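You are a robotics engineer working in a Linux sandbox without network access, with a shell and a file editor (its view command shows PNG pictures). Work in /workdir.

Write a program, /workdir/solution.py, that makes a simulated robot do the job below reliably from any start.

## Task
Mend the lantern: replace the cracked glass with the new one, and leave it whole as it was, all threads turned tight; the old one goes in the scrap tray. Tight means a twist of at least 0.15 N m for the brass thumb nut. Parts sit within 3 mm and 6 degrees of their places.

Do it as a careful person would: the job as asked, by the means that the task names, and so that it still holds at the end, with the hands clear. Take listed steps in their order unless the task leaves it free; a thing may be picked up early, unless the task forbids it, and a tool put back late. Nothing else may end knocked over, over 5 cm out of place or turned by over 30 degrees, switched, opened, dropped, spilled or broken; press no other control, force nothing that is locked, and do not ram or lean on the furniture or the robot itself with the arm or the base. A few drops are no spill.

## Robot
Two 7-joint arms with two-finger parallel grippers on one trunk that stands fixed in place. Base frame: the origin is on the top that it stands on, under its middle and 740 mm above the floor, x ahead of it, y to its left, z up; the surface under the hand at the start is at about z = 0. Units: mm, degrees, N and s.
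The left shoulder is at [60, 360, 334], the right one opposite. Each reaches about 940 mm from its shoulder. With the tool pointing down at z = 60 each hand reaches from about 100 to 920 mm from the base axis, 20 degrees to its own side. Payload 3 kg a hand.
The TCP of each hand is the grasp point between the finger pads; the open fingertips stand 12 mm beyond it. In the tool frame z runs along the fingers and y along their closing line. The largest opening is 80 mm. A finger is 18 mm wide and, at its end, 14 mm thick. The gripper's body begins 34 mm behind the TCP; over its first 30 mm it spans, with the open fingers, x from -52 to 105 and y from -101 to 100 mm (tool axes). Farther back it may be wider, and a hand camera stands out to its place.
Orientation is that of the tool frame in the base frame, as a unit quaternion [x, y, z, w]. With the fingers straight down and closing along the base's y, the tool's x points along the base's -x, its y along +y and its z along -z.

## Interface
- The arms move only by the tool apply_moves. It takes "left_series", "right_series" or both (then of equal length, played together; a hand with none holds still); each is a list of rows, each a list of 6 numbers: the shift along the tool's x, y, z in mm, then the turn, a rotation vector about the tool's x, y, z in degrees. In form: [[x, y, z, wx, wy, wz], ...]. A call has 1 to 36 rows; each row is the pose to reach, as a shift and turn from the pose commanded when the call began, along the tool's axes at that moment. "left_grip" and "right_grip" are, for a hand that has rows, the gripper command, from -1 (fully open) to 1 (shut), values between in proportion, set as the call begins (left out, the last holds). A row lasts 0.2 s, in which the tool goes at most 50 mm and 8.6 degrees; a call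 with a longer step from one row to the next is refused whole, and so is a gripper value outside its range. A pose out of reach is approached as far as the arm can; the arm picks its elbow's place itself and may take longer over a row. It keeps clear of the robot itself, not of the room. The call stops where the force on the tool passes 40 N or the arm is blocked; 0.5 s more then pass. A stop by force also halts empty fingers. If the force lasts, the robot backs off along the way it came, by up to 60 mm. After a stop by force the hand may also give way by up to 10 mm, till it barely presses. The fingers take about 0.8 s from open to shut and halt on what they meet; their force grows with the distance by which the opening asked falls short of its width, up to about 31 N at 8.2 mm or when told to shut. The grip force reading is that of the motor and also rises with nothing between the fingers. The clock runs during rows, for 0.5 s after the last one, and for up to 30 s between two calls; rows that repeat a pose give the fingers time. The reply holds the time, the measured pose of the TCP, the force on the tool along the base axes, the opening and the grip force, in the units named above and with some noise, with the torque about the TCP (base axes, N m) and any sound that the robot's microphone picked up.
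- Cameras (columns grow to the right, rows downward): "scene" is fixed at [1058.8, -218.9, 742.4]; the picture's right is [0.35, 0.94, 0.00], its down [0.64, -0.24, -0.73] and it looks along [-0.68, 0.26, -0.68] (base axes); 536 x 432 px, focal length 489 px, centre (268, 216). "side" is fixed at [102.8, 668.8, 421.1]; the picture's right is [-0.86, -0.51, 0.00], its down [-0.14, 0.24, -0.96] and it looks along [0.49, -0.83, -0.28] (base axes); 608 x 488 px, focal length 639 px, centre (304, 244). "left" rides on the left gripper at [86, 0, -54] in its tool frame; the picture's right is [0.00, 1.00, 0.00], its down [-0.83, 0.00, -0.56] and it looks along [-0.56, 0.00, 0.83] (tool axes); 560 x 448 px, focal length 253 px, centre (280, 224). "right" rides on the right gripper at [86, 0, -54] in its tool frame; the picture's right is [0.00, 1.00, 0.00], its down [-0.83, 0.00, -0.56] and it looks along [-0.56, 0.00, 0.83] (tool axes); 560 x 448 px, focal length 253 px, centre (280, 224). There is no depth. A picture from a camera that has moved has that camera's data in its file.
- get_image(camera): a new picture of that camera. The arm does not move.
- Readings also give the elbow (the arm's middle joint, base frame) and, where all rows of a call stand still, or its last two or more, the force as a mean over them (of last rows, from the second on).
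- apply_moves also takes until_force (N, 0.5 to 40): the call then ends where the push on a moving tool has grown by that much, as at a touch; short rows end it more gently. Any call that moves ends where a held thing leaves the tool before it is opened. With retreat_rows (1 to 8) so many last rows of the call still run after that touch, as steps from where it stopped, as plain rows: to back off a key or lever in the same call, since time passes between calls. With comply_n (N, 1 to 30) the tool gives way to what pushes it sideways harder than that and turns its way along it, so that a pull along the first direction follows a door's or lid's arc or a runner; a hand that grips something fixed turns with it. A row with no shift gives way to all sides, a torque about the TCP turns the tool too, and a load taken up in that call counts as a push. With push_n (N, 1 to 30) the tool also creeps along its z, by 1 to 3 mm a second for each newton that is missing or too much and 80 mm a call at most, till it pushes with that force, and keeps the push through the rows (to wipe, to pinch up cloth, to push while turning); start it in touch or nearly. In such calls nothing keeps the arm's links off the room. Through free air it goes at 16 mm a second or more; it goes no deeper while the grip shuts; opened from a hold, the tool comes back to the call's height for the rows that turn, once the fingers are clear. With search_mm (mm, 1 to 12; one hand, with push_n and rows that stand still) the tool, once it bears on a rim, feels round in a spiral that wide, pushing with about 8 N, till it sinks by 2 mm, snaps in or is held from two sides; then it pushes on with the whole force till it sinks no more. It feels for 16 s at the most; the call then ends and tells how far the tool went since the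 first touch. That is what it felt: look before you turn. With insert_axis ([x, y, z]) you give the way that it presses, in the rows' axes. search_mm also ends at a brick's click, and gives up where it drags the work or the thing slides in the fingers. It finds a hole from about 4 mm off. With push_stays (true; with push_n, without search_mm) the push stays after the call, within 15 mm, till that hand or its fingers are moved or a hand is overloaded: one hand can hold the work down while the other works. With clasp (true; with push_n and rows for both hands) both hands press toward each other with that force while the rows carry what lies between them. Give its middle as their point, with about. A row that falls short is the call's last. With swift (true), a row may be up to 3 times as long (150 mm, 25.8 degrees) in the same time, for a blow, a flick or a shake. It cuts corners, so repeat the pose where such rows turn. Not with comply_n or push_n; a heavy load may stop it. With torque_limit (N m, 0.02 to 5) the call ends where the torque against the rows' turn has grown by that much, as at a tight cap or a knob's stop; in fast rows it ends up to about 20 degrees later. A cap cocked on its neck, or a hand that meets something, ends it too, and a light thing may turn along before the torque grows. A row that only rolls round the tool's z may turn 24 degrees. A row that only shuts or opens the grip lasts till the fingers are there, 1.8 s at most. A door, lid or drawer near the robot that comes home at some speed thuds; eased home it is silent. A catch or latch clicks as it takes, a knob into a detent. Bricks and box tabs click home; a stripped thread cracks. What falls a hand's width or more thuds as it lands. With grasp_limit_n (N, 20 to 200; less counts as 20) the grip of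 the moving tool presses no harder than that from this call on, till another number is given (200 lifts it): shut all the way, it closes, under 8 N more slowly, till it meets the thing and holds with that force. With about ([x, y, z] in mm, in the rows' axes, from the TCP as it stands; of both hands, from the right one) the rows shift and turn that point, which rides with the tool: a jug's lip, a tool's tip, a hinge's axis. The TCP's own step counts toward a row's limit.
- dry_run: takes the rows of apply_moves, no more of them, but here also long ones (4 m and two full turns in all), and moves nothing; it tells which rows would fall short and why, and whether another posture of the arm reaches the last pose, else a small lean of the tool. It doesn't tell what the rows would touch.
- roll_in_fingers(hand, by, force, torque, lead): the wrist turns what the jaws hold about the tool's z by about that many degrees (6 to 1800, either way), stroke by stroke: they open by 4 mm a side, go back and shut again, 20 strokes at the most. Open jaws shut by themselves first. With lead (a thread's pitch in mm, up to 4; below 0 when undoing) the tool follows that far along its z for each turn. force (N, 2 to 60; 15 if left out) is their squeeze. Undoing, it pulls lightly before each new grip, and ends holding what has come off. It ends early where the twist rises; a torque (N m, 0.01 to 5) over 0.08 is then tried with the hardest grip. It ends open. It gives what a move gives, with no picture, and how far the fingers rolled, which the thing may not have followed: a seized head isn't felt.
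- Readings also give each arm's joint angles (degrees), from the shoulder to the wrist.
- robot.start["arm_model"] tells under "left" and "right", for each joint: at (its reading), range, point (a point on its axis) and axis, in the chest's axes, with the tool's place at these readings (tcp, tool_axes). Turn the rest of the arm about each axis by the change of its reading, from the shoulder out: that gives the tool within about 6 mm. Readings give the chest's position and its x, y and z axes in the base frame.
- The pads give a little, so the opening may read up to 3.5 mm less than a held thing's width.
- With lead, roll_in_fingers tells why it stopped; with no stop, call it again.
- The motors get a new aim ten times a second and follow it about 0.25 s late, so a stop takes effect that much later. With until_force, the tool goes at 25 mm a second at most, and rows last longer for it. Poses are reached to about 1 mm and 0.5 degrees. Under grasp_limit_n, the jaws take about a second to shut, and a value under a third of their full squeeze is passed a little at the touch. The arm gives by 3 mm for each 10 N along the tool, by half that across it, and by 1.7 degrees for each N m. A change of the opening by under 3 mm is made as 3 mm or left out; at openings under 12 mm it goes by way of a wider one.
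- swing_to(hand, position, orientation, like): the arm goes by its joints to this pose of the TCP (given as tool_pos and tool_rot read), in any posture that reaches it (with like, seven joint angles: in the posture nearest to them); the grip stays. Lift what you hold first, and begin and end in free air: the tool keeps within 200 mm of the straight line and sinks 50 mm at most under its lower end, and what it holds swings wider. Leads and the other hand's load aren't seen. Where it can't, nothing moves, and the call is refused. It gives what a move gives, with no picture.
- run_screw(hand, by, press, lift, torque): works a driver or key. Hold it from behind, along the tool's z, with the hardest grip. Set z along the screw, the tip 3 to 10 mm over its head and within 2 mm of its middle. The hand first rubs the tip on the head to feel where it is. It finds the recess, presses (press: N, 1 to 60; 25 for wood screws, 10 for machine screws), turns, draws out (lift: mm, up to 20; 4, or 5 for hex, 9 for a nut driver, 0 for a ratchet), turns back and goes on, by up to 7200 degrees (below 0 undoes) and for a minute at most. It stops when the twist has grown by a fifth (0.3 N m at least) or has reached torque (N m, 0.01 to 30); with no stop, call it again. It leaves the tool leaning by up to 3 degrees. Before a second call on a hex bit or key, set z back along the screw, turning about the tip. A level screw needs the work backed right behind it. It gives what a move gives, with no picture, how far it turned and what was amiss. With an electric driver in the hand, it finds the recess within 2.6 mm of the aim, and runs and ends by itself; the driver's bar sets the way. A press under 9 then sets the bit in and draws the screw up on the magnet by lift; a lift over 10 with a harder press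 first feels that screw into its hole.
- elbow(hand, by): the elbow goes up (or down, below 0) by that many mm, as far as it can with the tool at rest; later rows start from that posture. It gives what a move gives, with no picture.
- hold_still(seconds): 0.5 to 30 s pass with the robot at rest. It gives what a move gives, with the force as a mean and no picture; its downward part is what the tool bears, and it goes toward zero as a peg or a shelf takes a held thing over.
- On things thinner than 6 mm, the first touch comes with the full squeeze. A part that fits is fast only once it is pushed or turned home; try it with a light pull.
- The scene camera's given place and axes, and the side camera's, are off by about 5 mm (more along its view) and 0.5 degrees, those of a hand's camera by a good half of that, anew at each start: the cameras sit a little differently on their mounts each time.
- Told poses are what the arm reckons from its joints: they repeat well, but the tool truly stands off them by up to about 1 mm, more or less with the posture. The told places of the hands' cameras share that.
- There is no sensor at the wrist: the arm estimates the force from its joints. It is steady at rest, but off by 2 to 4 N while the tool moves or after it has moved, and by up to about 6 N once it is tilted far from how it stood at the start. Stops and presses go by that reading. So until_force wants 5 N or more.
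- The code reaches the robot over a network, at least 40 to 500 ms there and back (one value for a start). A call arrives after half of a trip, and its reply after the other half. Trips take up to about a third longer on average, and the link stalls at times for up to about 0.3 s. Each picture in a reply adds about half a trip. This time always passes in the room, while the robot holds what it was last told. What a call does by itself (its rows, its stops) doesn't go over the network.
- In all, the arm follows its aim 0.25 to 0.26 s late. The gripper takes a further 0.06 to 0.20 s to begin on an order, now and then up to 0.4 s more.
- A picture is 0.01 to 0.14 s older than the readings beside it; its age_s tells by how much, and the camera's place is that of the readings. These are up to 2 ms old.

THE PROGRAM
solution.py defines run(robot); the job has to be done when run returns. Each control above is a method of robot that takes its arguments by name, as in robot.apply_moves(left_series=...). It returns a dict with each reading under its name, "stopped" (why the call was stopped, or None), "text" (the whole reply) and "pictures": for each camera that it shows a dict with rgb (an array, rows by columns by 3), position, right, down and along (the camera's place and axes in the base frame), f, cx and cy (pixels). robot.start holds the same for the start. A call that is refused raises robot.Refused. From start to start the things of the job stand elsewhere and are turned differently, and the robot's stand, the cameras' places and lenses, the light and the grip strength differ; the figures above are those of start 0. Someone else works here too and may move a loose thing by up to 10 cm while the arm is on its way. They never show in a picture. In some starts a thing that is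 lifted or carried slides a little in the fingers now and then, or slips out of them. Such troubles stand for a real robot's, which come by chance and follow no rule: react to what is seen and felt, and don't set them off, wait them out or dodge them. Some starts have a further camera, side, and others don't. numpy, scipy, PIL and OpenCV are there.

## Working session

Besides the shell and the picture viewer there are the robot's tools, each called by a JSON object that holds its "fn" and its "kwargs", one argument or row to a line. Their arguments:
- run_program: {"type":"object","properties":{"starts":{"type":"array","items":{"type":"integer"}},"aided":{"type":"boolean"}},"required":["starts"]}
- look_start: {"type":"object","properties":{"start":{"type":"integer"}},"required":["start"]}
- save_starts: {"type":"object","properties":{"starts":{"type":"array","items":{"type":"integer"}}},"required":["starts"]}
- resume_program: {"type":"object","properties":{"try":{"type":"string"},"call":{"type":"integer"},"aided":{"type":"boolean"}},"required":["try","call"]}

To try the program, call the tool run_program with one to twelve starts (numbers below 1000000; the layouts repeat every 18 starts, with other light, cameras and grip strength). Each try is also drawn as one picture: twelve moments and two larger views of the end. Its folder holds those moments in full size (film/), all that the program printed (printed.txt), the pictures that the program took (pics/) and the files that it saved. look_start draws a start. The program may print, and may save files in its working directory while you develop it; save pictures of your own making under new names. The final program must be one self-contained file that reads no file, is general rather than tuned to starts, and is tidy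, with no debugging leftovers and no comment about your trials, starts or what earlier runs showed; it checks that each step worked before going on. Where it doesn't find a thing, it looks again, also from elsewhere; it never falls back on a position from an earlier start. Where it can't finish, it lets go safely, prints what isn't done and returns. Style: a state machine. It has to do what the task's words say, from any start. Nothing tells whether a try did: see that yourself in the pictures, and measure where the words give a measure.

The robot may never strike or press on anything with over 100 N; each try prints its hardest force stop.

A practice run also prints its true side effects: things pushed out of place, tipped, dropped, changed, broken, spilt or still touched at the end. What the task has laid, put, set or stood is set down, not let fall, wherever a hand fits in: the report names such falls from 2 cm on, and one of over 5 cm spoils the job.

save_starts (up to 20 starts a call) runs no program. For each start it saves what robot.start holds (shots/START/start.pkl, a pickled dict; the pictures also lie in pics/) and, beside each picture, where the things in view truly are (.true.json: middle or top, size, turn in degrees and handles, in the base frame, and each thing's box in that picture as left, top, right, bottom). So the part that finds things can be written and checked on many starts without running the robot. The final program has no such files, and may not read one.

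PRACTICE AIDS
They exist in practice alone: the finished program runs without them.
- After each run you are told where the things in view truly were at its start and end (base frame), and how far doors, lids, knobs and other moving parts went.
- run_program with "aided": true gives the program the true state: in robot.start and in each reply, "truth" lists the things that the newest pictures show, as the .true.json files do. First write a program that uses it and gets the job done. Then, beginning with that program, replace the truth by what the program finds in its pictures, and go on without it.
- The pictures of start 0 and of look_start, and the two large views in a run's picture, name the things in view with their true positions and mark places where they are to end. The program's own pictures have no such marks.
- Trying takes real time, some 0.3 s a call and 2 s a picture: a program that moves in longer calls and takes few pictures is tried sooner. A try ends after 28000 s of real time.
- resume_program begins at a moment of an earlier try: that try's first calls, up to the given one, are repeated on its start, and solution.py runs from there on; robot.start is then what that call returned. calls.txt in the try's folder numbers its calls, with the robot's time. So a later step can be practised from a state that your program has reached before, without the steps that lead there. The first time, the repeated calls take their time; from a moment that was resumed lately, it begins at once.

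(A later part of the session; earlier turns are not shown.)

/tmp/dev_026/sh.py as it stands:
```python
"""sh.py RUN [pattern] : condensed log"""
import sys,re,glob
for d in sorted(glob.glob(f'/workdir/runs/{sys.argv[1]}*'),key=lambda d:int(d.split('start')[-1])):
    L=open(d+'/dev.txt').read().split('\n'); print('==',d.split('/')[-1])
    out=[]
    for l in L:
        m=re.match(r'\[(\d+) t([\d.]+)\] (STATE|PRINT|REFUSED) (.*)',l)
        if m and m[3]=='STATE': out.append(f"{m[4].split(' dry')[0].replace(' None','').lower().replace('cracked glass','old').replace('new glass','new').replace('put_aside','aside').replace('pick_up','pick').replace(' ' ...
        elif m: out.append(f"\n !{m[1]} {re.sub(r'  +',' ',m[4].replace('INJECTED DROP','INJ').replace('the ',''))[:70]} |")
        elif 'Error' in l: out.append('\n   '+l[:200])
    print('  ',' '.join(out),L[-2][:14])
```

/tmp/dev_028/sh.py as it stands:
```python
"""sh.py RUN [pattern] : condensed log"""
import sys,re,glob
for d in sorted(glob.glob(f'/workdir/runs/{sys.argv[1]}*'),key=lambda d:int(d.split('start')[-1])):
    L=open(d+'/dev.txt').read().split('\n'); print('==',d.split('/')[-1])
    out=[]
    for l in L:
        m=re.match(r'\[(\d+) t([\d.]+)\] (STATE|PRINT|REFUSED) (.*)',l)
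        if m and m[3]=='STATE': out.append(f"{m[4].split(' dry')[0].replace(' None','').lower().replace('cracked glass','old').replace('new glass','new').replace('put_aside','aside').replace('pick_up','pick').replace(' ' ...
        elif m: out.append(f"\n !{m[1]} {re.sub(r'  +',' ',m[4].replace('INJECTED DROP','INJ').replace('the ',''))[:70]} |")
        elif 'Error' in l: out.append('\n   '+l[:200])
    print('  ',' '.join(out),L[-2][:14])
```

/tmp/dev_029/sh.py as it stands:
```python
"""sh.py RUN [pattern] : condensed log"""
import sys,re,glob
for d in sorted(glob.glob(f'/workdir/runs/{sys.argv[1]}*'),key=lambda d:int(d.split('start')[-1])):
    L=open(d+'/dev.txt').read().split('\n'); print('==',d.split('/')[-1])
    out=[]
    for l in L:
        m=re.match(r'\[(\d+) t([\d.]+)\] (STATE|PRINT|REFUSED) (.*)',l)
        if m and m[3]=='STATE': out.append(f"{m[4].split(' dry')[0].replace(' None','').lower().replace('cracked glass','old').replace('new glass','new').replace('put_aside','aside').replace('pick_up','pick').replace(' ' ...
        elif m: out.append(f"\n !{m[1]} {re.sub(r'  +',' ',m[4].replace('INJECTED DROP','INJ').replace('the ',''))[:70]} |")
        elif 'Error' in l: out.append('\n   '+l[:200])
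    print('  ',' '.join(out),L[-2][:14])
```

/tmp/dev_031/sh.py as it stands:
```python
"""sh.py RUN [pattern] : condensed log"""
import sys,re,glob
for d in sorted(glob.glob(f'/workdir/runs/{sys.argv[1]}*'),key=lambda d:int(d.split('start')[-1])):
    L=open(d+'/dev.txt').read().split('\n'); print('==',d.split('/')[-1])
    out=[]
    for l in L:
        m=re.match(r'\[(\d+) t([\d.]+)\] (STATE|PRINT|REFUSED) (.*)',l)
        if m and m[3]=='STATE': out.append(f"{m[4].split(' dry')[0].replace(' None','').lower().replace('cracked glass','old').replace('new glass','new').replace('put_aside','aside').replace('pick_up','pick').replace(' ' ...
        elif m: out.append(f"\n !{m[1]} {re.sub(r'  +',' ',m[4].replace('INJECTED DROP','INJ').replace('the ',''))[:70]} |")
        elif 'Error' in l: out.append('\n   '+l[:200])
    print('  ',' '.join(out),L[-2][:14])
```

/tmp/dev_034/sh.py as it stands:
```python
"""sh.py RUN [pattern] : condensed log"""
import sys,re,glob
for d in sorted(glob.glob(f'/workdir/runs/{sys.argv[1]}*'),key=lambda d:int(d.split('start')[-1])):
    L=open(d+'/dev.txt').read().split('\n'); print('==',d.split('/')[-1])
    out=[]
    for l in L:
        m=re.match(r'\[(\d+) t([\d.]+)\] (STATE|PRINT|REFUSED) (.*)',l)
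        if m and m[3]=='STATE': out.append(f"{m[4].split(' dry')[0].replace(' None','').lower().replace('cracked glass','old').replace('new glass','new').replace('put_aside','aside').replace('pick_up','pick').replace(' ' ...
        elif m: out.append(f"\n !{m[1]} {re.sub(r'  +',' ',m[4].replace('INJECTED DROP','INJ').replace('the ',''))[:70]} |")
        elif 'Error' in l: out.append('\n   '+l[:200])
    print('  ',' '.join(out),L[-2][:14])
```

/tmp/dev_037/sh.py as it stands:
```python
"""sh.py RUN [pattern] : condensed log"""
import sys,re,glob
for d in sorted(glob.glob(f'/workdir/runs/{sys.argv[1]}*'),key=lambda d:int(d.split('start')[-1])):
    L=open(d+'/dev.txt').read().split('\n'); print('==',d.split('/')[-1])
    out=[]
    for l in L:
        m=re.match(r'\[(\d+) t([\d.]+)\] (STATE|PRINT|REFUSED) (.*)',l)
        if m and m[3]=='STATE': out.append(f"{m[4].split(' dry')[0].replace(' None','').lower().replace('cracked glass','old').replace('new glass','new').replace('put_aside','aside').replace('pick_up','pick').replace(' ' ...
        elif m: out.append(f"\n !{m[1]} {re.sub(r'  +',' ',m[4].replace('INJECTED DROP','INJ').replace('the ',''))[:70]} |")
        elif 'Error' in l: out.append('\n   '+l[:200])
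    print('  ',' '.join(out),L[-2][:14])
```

{"fn": "run_program", "kwargs": {
  "starts": [421,439,275,3025,431,434,441,443],
  "aided": true
}}

```text
start 421: the program ran to its end; ended at 2134 s after 2944 calls; force stops 0; side effects: none; picture: runs/039_start421/film.png
truly, at the start (base frame, mm): glass middle [23.0, 198.0, 55.0], turned -44.0 degrees; lantern roof middle [247.0, 318.0, 161.0], turned -135.0 degrees; brass thumb nut middle [286.0, 357.0, 137.0], turned -135.0 degrees; brass thumb nut middle [209.0, 279.0, 137.0], turned -135.0 degrees; cracked glass middle [247.0, 318.0, 73.0], turned -135.0 degrees; lantern scrap top [337.0, 510.0, 4.0], turned -150.0 degrees; leaflet middle [470.0, 137.0, 133.0], turned -149.0 degrees; scrap tray middle [337.0, 510.0, 18.0], turned -150.0 degrees; lantern foot middle [247.0, 318.0, 71.0], turned -135.0 degrees
truly, at the end (base frame, mm): glass middle [240.0, 321.0, 73.0], turned -59.0 degrees; lantern roof middle [240.0, 320.0, 161.0], turned -142.0 degrees; brass thumb nut middle [283.0, 355.0, 137.0], turned -47.0 degrees; brass thumb nut middle [241.0, -63.0, 6.0], turned 33.0 degrees; cracked glass middle [340.0, 510.0, 59.0], turned -34.0 degrees; lantern scrap top [337.0, 510.0, 4.0], turned -150.0 degrees; leaflet middle [470.0, 137.0, 133.0], turned -149.0 degrees; lantern foot middle [240.0, 320.0, 71.0], turned -141.0 degrees; scrap tray middle [337.0, 510.0, 18.0], turned -150.0 degrees
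UNSCREW: the nut left the fingers
A nut is tight: it bore 0.46 N m.
SET_NUT: the right arm did not get there: out of reach
SET_NUT: the right arm finds no way
SET_NUT: the right arm finds no way
SET_NUT: the right arm finds no way
SET_NUT: the right arm finds no way
SET_NUT: the right arm finds no way
SET_NUT: the right arm finds no way
SET_NUT: the right arm finds no way
Not done: the nut is not tight.

start 439: the program ran to its end; ended at 834 s after 805 calls; force stops 0; side effects: none; picture: runs/039_start439/film.png
truly, at the start (base frame, mm): glass middle [23.0, 198.0, 55.0], turned -44.0 degrees; lantern roof middle [247.0, 318.0, 161.0], turned -135.0 degrees; brass thumb nut middle [286.0, 357.0, 137.0], turned -135.0 degrees; brass thumb nut middle [209.0, 279.0, 137.0], turned -135.0 degrees; cracked glass middle [247.0, 318.0, 73.0], turned -135.0 degrees; lantern scrap top [337.0, 510.0, 4.0], turned -150.0 degrees; leaflet middle [470.0, 137.0, 133.0], turned -149.0 degrees; scrap tray middle [337.0, 510.0, 18.0], turned -150.0 degrees
truly, at the end (base frame, mm): glass middle [23.0, 198.0, 55.0], turned -44.0 degrees; lantern roof middle [248.0, 314.0, 161.0], turned -135.0 degrees; brass thumb nut middle [201.0, -57.0, 6.0], turned 63.0 degrees; brass thumb nut middle [358.0, -116.0, 6.0], turned -133.0 degrees; cracked glass middle [248.0, 315.0, 73.0], turned -135.0 degrees; lantern scrap top [337.0, 510.0, 4.0], turned -150.0 degrees; lantern foot middle [248.0, 316.0, 71.0], turned -135.0 degrees; leaflet middle [470.0, 137.0, 133.0], turned -149.0 degrees; scrap tray middle [337.0, 510.0, 18.0], turned -150.0 degrees
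UNSCREW: the right arm did not get there: out of reach
RECOVER: the nut left the fingers
PUT_ASIDE: the right arm finds no way
PUT_ASIDE: the right arm finds no way
PUT_ASIDE: the right arm finds no way
PUT_ASIDE: the right arm finds no way
PUT_ASIDE: the right arm finds no way
PUT_ASIDE: the right arm finds no way
PUT_ASIDE: the right arm finds no way
PUT_ASIDE: the right arm finds no way
Not done: the cracked glass is not in its place; the new glass is not in its place; the roof is not in its place; the nut is not tight; the nut is not tight.

start 275: the program ran to its end; ended at 1871 s after 1334 calls; force stops 0; side effects: none; picture: runs/039_start275/film.png
truly, at the start (base frame, mm): glass middle [314.0, 68.0, 55.0], turned 97.0 degrees; lantern roof middle [389.0, -35.0, 161.0], turned 135.0 degrees; brass thumb nut middle [428.0, -74.0, 137.0], turned 135.0 degrees; brass thumb nut middle [350.0, 3.0, 137.0], turned 135.0 degrees; cracked glass middle [389.0, -35.0, 73.0], turned 135.0 degrees; lantern scrap top [508.0, -179.0, 4.0], turned 110.0 degrees; scrap tray middle [508.0, -179.0, 18.0], turned 110.0 degrees; leaflet middle [193.0, -219.0, 133.0], turned 135.0 degrees; lantern foot middle [389.0, -35.0, 71.0], turned 135.0 degrees
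truly, at the end (base frame, mm): glass middle [380.0, -41.0, 73.0], turned 177.0 degrees; lantern roof middle [379.0, -40.0, 161.0], turned 130.0 degrees; brass thumb nut middle [414.0, -84.0, 137.0], turned -14.0 degrees; brass thumb nut middle [344.0, 1.0, 137.0], turned -101.0 degrees; cracked glass middle [507.0, -185.0, 59.0], turned 35.0 degrees; lantern scrap top [508.0, -179.0, 4.0], turned 110.0 degrees
UNSCREW: the nut left the fingers
PUT_BACK: the roof has moved
A nut is tight: it bore 0.46 N m.
SET_NUT: the nut left the fingers
A nut is tight: it bore 0.43 N m.
PUT_BACK: the lantern is not where it was
PUT_BACK: the lantern is not where it was
PUT_BACK: the lantern is not where it was
PUT_BACK: the lantern is not where it was
PUT_BACK: the lantern is not where it was
PUT_BACK: the lantern is not where it was
PUT_BACK: the lantern is not where it was
PUT_BACK: the lantern is not where it was
Not done: the lantern is not back in its place.

start 3025: the program ran to its end; ended at 2099 s after 1228 calls; force stops 0; side effects: none; picture: runs/039_start3025/film.png
truly, at the start (base frame, mm): glass middle [400.0, 156.0, 55.0], turned -89.0 degrees; lantern roof middle [460.0, -35.0, 161.0], turned 135.0 degrees; brass thumb nut middle [499.0, -74.0, 137.0], turned 135.0 degrees; brass thumb nut middle [421.0, 4.0, 137.0], turned 135.0 degrees; cracked glass middle [460.0, -35.0, 73.0], turned 135.0 degrees; lantern scrap top [539.0, -205.0, 4.0], turned 38.0 degrees; lantern foot middle [460.0, -35.0, 71.0], turned 135.0 degrees; leaflet middle [218.0, -174.0, 133.0], turned 136.0 degrees; scrap tray middle [539.0, -205.0, 18.0], turned 38.0 degrees
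truly, at the end (base frame, mm): glass middle [466.0, -27.0, 73.0], turned 12.0 degrees; lantern roof middle [466.0, -29.0, 161.0], turned 137.0 degrees; brass thumb nut middle [505.0, -65.0, 137.0], turned -86.0 degrees; brass thumb nut middle [425.0, 10.0, 137.0], turned 116.0 degrees; cracked glass middle [538.0, -211.0, 59.0], turned 32.0 degrees; lantern scrap top [539.0, -205.0, 4.0], turned 38.0 degrees
UNSCREW: the nut left the fingers
PUT_BACK: the roof has moved
SET_NUT: the nut left the fingers
A nut is tight: it bore 0.46 N m.
A nut is tight: it bore 0.55 N m.
PUT_BACK: the lantern is not where it was
PUT_BACK: the lantern is not where it was
PUT_BACK: the lantern is not where it was
PUT_BACK: the lantern is not where it was
PUT_BACK: the lantern is not where it was
PUT_BACK: the lantern is not where it was
PUT_BACK: the lantern is not where it was
PUT_BACK: the lantern is not where it was
Not done: the lantern is not back in its place.

start 431: the program ran to its end; ended at 1839 s after 1322 calls; force stops 0; side effects: none; picture: runs/039_start431/film.png
truly, at the start (base frame, mm): glass middle [194.0, 44.0, 55.0], turned 175.0 degrees; lantern roof middle [318.0, -35.0, 161.0], turned 135.0 degrees; brass thumb nut middle [357.0, -74.0, 137.0], turned 135.0 degrees; brass thumb nut middle [279.0, 3.0, 137.0], turned 135.0 degrees; cracked glass middle [318.0, -35.0, 73.0], turned 135.0 degrees; lantern scrap top [451.0, -173.0, 4.0], turned 154.0 degrees; leaflet middle [234.0, -270.0, 133.0], turned 136.0 degrees; scrap tray middle [451.0, -173.0, 18.0], turned 154.0 degrees
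truly, at the end (base frame, mm): glass middle [316.0, -32.0, 73.0], turned -45.0 degrees; lantern roof middle [315.0, -31.0, 161.0], turned 141.0 degrees; brass thumb nut middle [358.0, -67.0, 137.0], turned -83.0 degrees; brass thumb nut middle [273.0, 2.0, 137.0], turned 126.0 degrees; cracked glass middle [447.0, -177.0, 59.0], turned 27.0 degrees; lantern scrap top [451.0, -173.0, 4.0], turned 154.0 degrees; leaflet middle [234.0, -270.0, 133.0], turned 136.0 degrees; scrap tray middle [451.0, -173.0, 18.0], turned 154.0 degrees
UNSCREW: the nut left the fingers
SET_NUT: the nut left the fingers
A nut is tight: it bore 0.48 N m.
A nut is tight: it bore 0.37 N m.
PUT_BACK: the lantern is not where it was
PUT_BACK: the lantern is not where it was
PUT_BACK: the lantern is not where it was
PUT_BACK: the lantern is not where it was
PUT_BACK: the lantern is not where it was
PUT_BACK: the lantern is not where it was
PUT_BACK: the lantern is not where it was
The lantern is mended, and the cracked glass is in the tray.

start 434: the program ran to its end; ended at 2273 s after 1352 calls; force stops 0; side effects: lantern foot was pushed out of place; picture: runs/039_start434/film.png
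truly, at the start (base frame, mm): glass middle [354.0, 132.0, 55.0], turned 0.0 degrees; lantern roof middle [460.0, -35.0, 161.0], turned 135.0 degrees; brass thumb nut middle [498.0, -74.0, 137.0], turned 135.0 degrees; brass thumb nut middle [421.0, 3.0, 137.0], turned 135.0 degrees; cracked glass middle [460.0, -35.0, 73.0], turned 135.0 degrees; lantern scrap top [639.0, -162.0, 4.0], turned 156.0 degrees; scrap tray middle [639.0, -162.0, 18.0], turned 156.0 degrees; lantern foot middle [460.0, -35.0, 71.0], turned 135.0 degrees; leaflet middle [250.0, -149.0, 133.0], turned 143.0 degrees
truly, at the end (base frame, mm): glass middle [517.0, 120.0, 73.0], turned 92.0 degrees; lantern roof middle [517.0, 121.0, 161.0], turned 130.0 degrees; brass thumb nut middle [552.0, 78.0, 137.0], turned -100.0 degrees; brass thumb nut middle [482.0, 162.0, 137.0], turned 69.0 degrees; cracked glass middle [631.0, -160.0, 59.0], turned 21.0 degrees; lantern scrap top [639.0, -162.0, 4.0], turned 156.0 degrees
UNSCREW: the nut left the fingers
A nut is tight: it bore 0.43 N m.
SET_NUT: the nut left the fingers
PUT_ASIDE: the nut left the fingers
PICK_UP: the right arm finds no way
PICK_UP: the right arm finds no way
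PUT_BACK: the lantern has no free way
PUT_BACK: the lantern has no free way
PUT_BACK: the lantern has no free way
A nut is tight: it bore 0.47 N m.
PUT_BACK: the lantern is not where it was
PUT_BACK: the lantern is not where it was
PUT_BACK: the lantern is not where it was
PUT_BACK: the lantern is not where it was
PUT_BACK: the lantern is not where it was
Not done: the lantern is not back in its place.

start 441: the program ran to its end; ended at 1557 s after 1054 calls; force stops 0; side effects: none; picture: runs/039_start441/film.png
truly, at the start (base frame, mm): glass middle [373.0, 139.0, 55.0], turned 82.0 degrees; lantern roof middle [460.0, -106.0, 161.0], turned 135.0 degrees; brass thumb nut middle [498.0, -145.0, 137.0], turned 135.0 degrees; brass thumb nut middle [421.0, -67.0, 137.0], turned 135.0 degrees; cracked glass middle [460.0, -106.0, 73.0], turned 135.0 degrees; lantern scrap top [659.0, -253.0, 4.0], turned 120.0 degrees; scrap tray middle [659.0, -253.0, 18.0], turned 120.0 degrees; leaflet middle [232.0, -231.0, 133.0], turned 135.0 degrees; lantern foot middle [460.0, -106.0, 71.0], turned 135.0 degrees
truly, at the end (base frame, mm): glass middle [452.0, -107.0, 73.0], turned 135.0 degrees; lantern roof middle [453.0, -108.0, 161.0], turned 124.0 degrees; brass thumb nut middle [483.0, -153.0, 137.0], turned 157.0 degrees; brass thumb nut middle [421.0, -62.0, 137.0], turned -142.0 degrees; cracked glass middle [655.0, -249.0, 59.0], turned 72.0 degrees; lantern scrap top [659.0, -253.0, 4.0], turned 120.0 degrees; lantern foot middle [452.0, -108.0, 71.0], turned 124.0 degrees
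UNSCREW: the nut left the fingers
PICK_UP: the roof has moved
A nut is tight: it bore 0.44 N m.
SET_NUT: the nut left the fingers
A nut is tight: it bore 0.48 N m.
The lantern is mended, and the cracked glass is in the tray.

start 443: the program ran to its end; ended at 1110 s after 665 calls; force stops 0; side effects: lantern scrap tipped; lantern scrap on the floor; picture: runs/039_start443/film.png
truly, at the start (base frame, mm): glass middle [106.0, 143.0, 55.0], turned 78.0 degrees; lantern roof middle [389.0, 35.0, 161.0], turned 135.0 degrees; brass thumb nut middle [428.0, -4.0, 137.0], turned 135.0 degrees; brass thumb nut middle [350.0, 74.0, 137.0], turned 135.0 degrees; cracked glass middle [389.0, 35.0, 73.0], turned 135.0 degrees; lantern scrap top [526.0, -98.0, 4.0], turned 106.0 degrees; scrap tray middle [526.0, -98.0, 18.0], turned 106.0 degrees; leaflet middle [261.0, -190.0, 133.0], turned 131.0 degrees
truly, at the end (base frame, mm): glass middle [106.0, 143.0, 55.0], turned 78.0 degrees; lantern roof middle [287.0, 201.0, 33.0], turned 146.0 degrees; brass thumb nut middle [622.0, 71.0, 6.0], turned 97.0 degrees; brass thumb nut middle [531.0, 132.0, 6.0], turned 159.0 degrees; cracked glass middle [430.0, 155.0, 55.0], turned 45.0 degrees; lantern scrap top [1535.0, 810.0, -709.0], turned -101.0 degrees
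UNSCREW: the nut left the fingers
SEARCH: the right arm did not get there: out of reach
SCRAP: the tray is not where it was
LOOK_AGAIN: the tray is not in sight
LOOK_AGAIN: the tray is not in sight
LOOK_AGAIN: the tray is not in sight
LOOK_AGAIN: the tray is not in sight
LOOK_AGAIN: the tray is not in sight
LOOK_AGAIN: the tray is not in sight
LOOK_AGAIN: the tray is not in sight
LOOK_AGAIN: the tray is not in sight
Not done: the cracked glass is not in its place; the new glass is not in its place; the roof is not in its place; the nut is not tight; the nut is not tight.
```

```bash
cd /workdir; ls runs | tail -12; python3 dev/sh.py 039_start443 | tail -60
```

```text
038_start421
038_start426
038_start429
038_start431
039_start275
039_start3025
039_start421
039_start431
039_start434
039_start439
039_start441
039_start443
== 039_start443
   survey@0 unscrew:nut@25 aside:nut@184 unscrew:nut@195 
 !323 INJ beside [444. -36.5 175. ] | 
 !323 UNSCREW: nut left fingers | search:nut@326 
 !335 noted nut ASTRAY [474.3 -20.5 5. ] tilt 12 axis -147  | make_room:nut@335 search:nut@353 
 !371 noted nut ASTRAY [473.3 -21.1 6. ] tilt 180 axis -90  | pick:nut@371 aside:nut@383 search:nut@392 
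 !394 SEARCH: right arm did not get there: out of reach | put_back@396 pick:roof@414 aside:roof@428 search:nut@437 
 !455 noted nut ASTRAY [441.8 219.3 6.2] tilt 180 axis -90  | pick:nut@455 aside:nut@467 search:nut@475 
 !500 noted nut ASTRAY [479.9 187.2 12.8] tilt 88 axis -45 thumb nut [480.0, | pick:nut@500 aside:nut@512 search:nut@520 
 !539 noted nut TABLE [622.8 70.8 6. ] tilt 0 axis 0 thumb nut [622.0, 71.0, | pick:old@539 scrap:old@553 
 !556 SCRAP: tray is not where it was | aside:old@558 look_again@567 
 !577 LOOK_AGAIN: tray is not in sight | look_again@579 
 !589 LOOK_AGAIN: tray is not in sight | look_again@591 
 !601 LOOK_AGAIN: tray is not in sight | look_again@603 
 !613 LOOK_AGAIN: tray is not in sight | look_again@615 
 !625 LOOK_AGAIN: tray is not in sight | look_again@627 
 !637 LOOK_AGAIN: tray is not in sight | look_again@639 
 !650 LOOK_AGAIN: tray is not in sight | look_again@652 
 !662 LOOK_AGAIN: tray is not in sight | look_again@664 
 !665 Not done: cracked glass is not in its place; new glass is not in its p | [665 t1110.0] 
```

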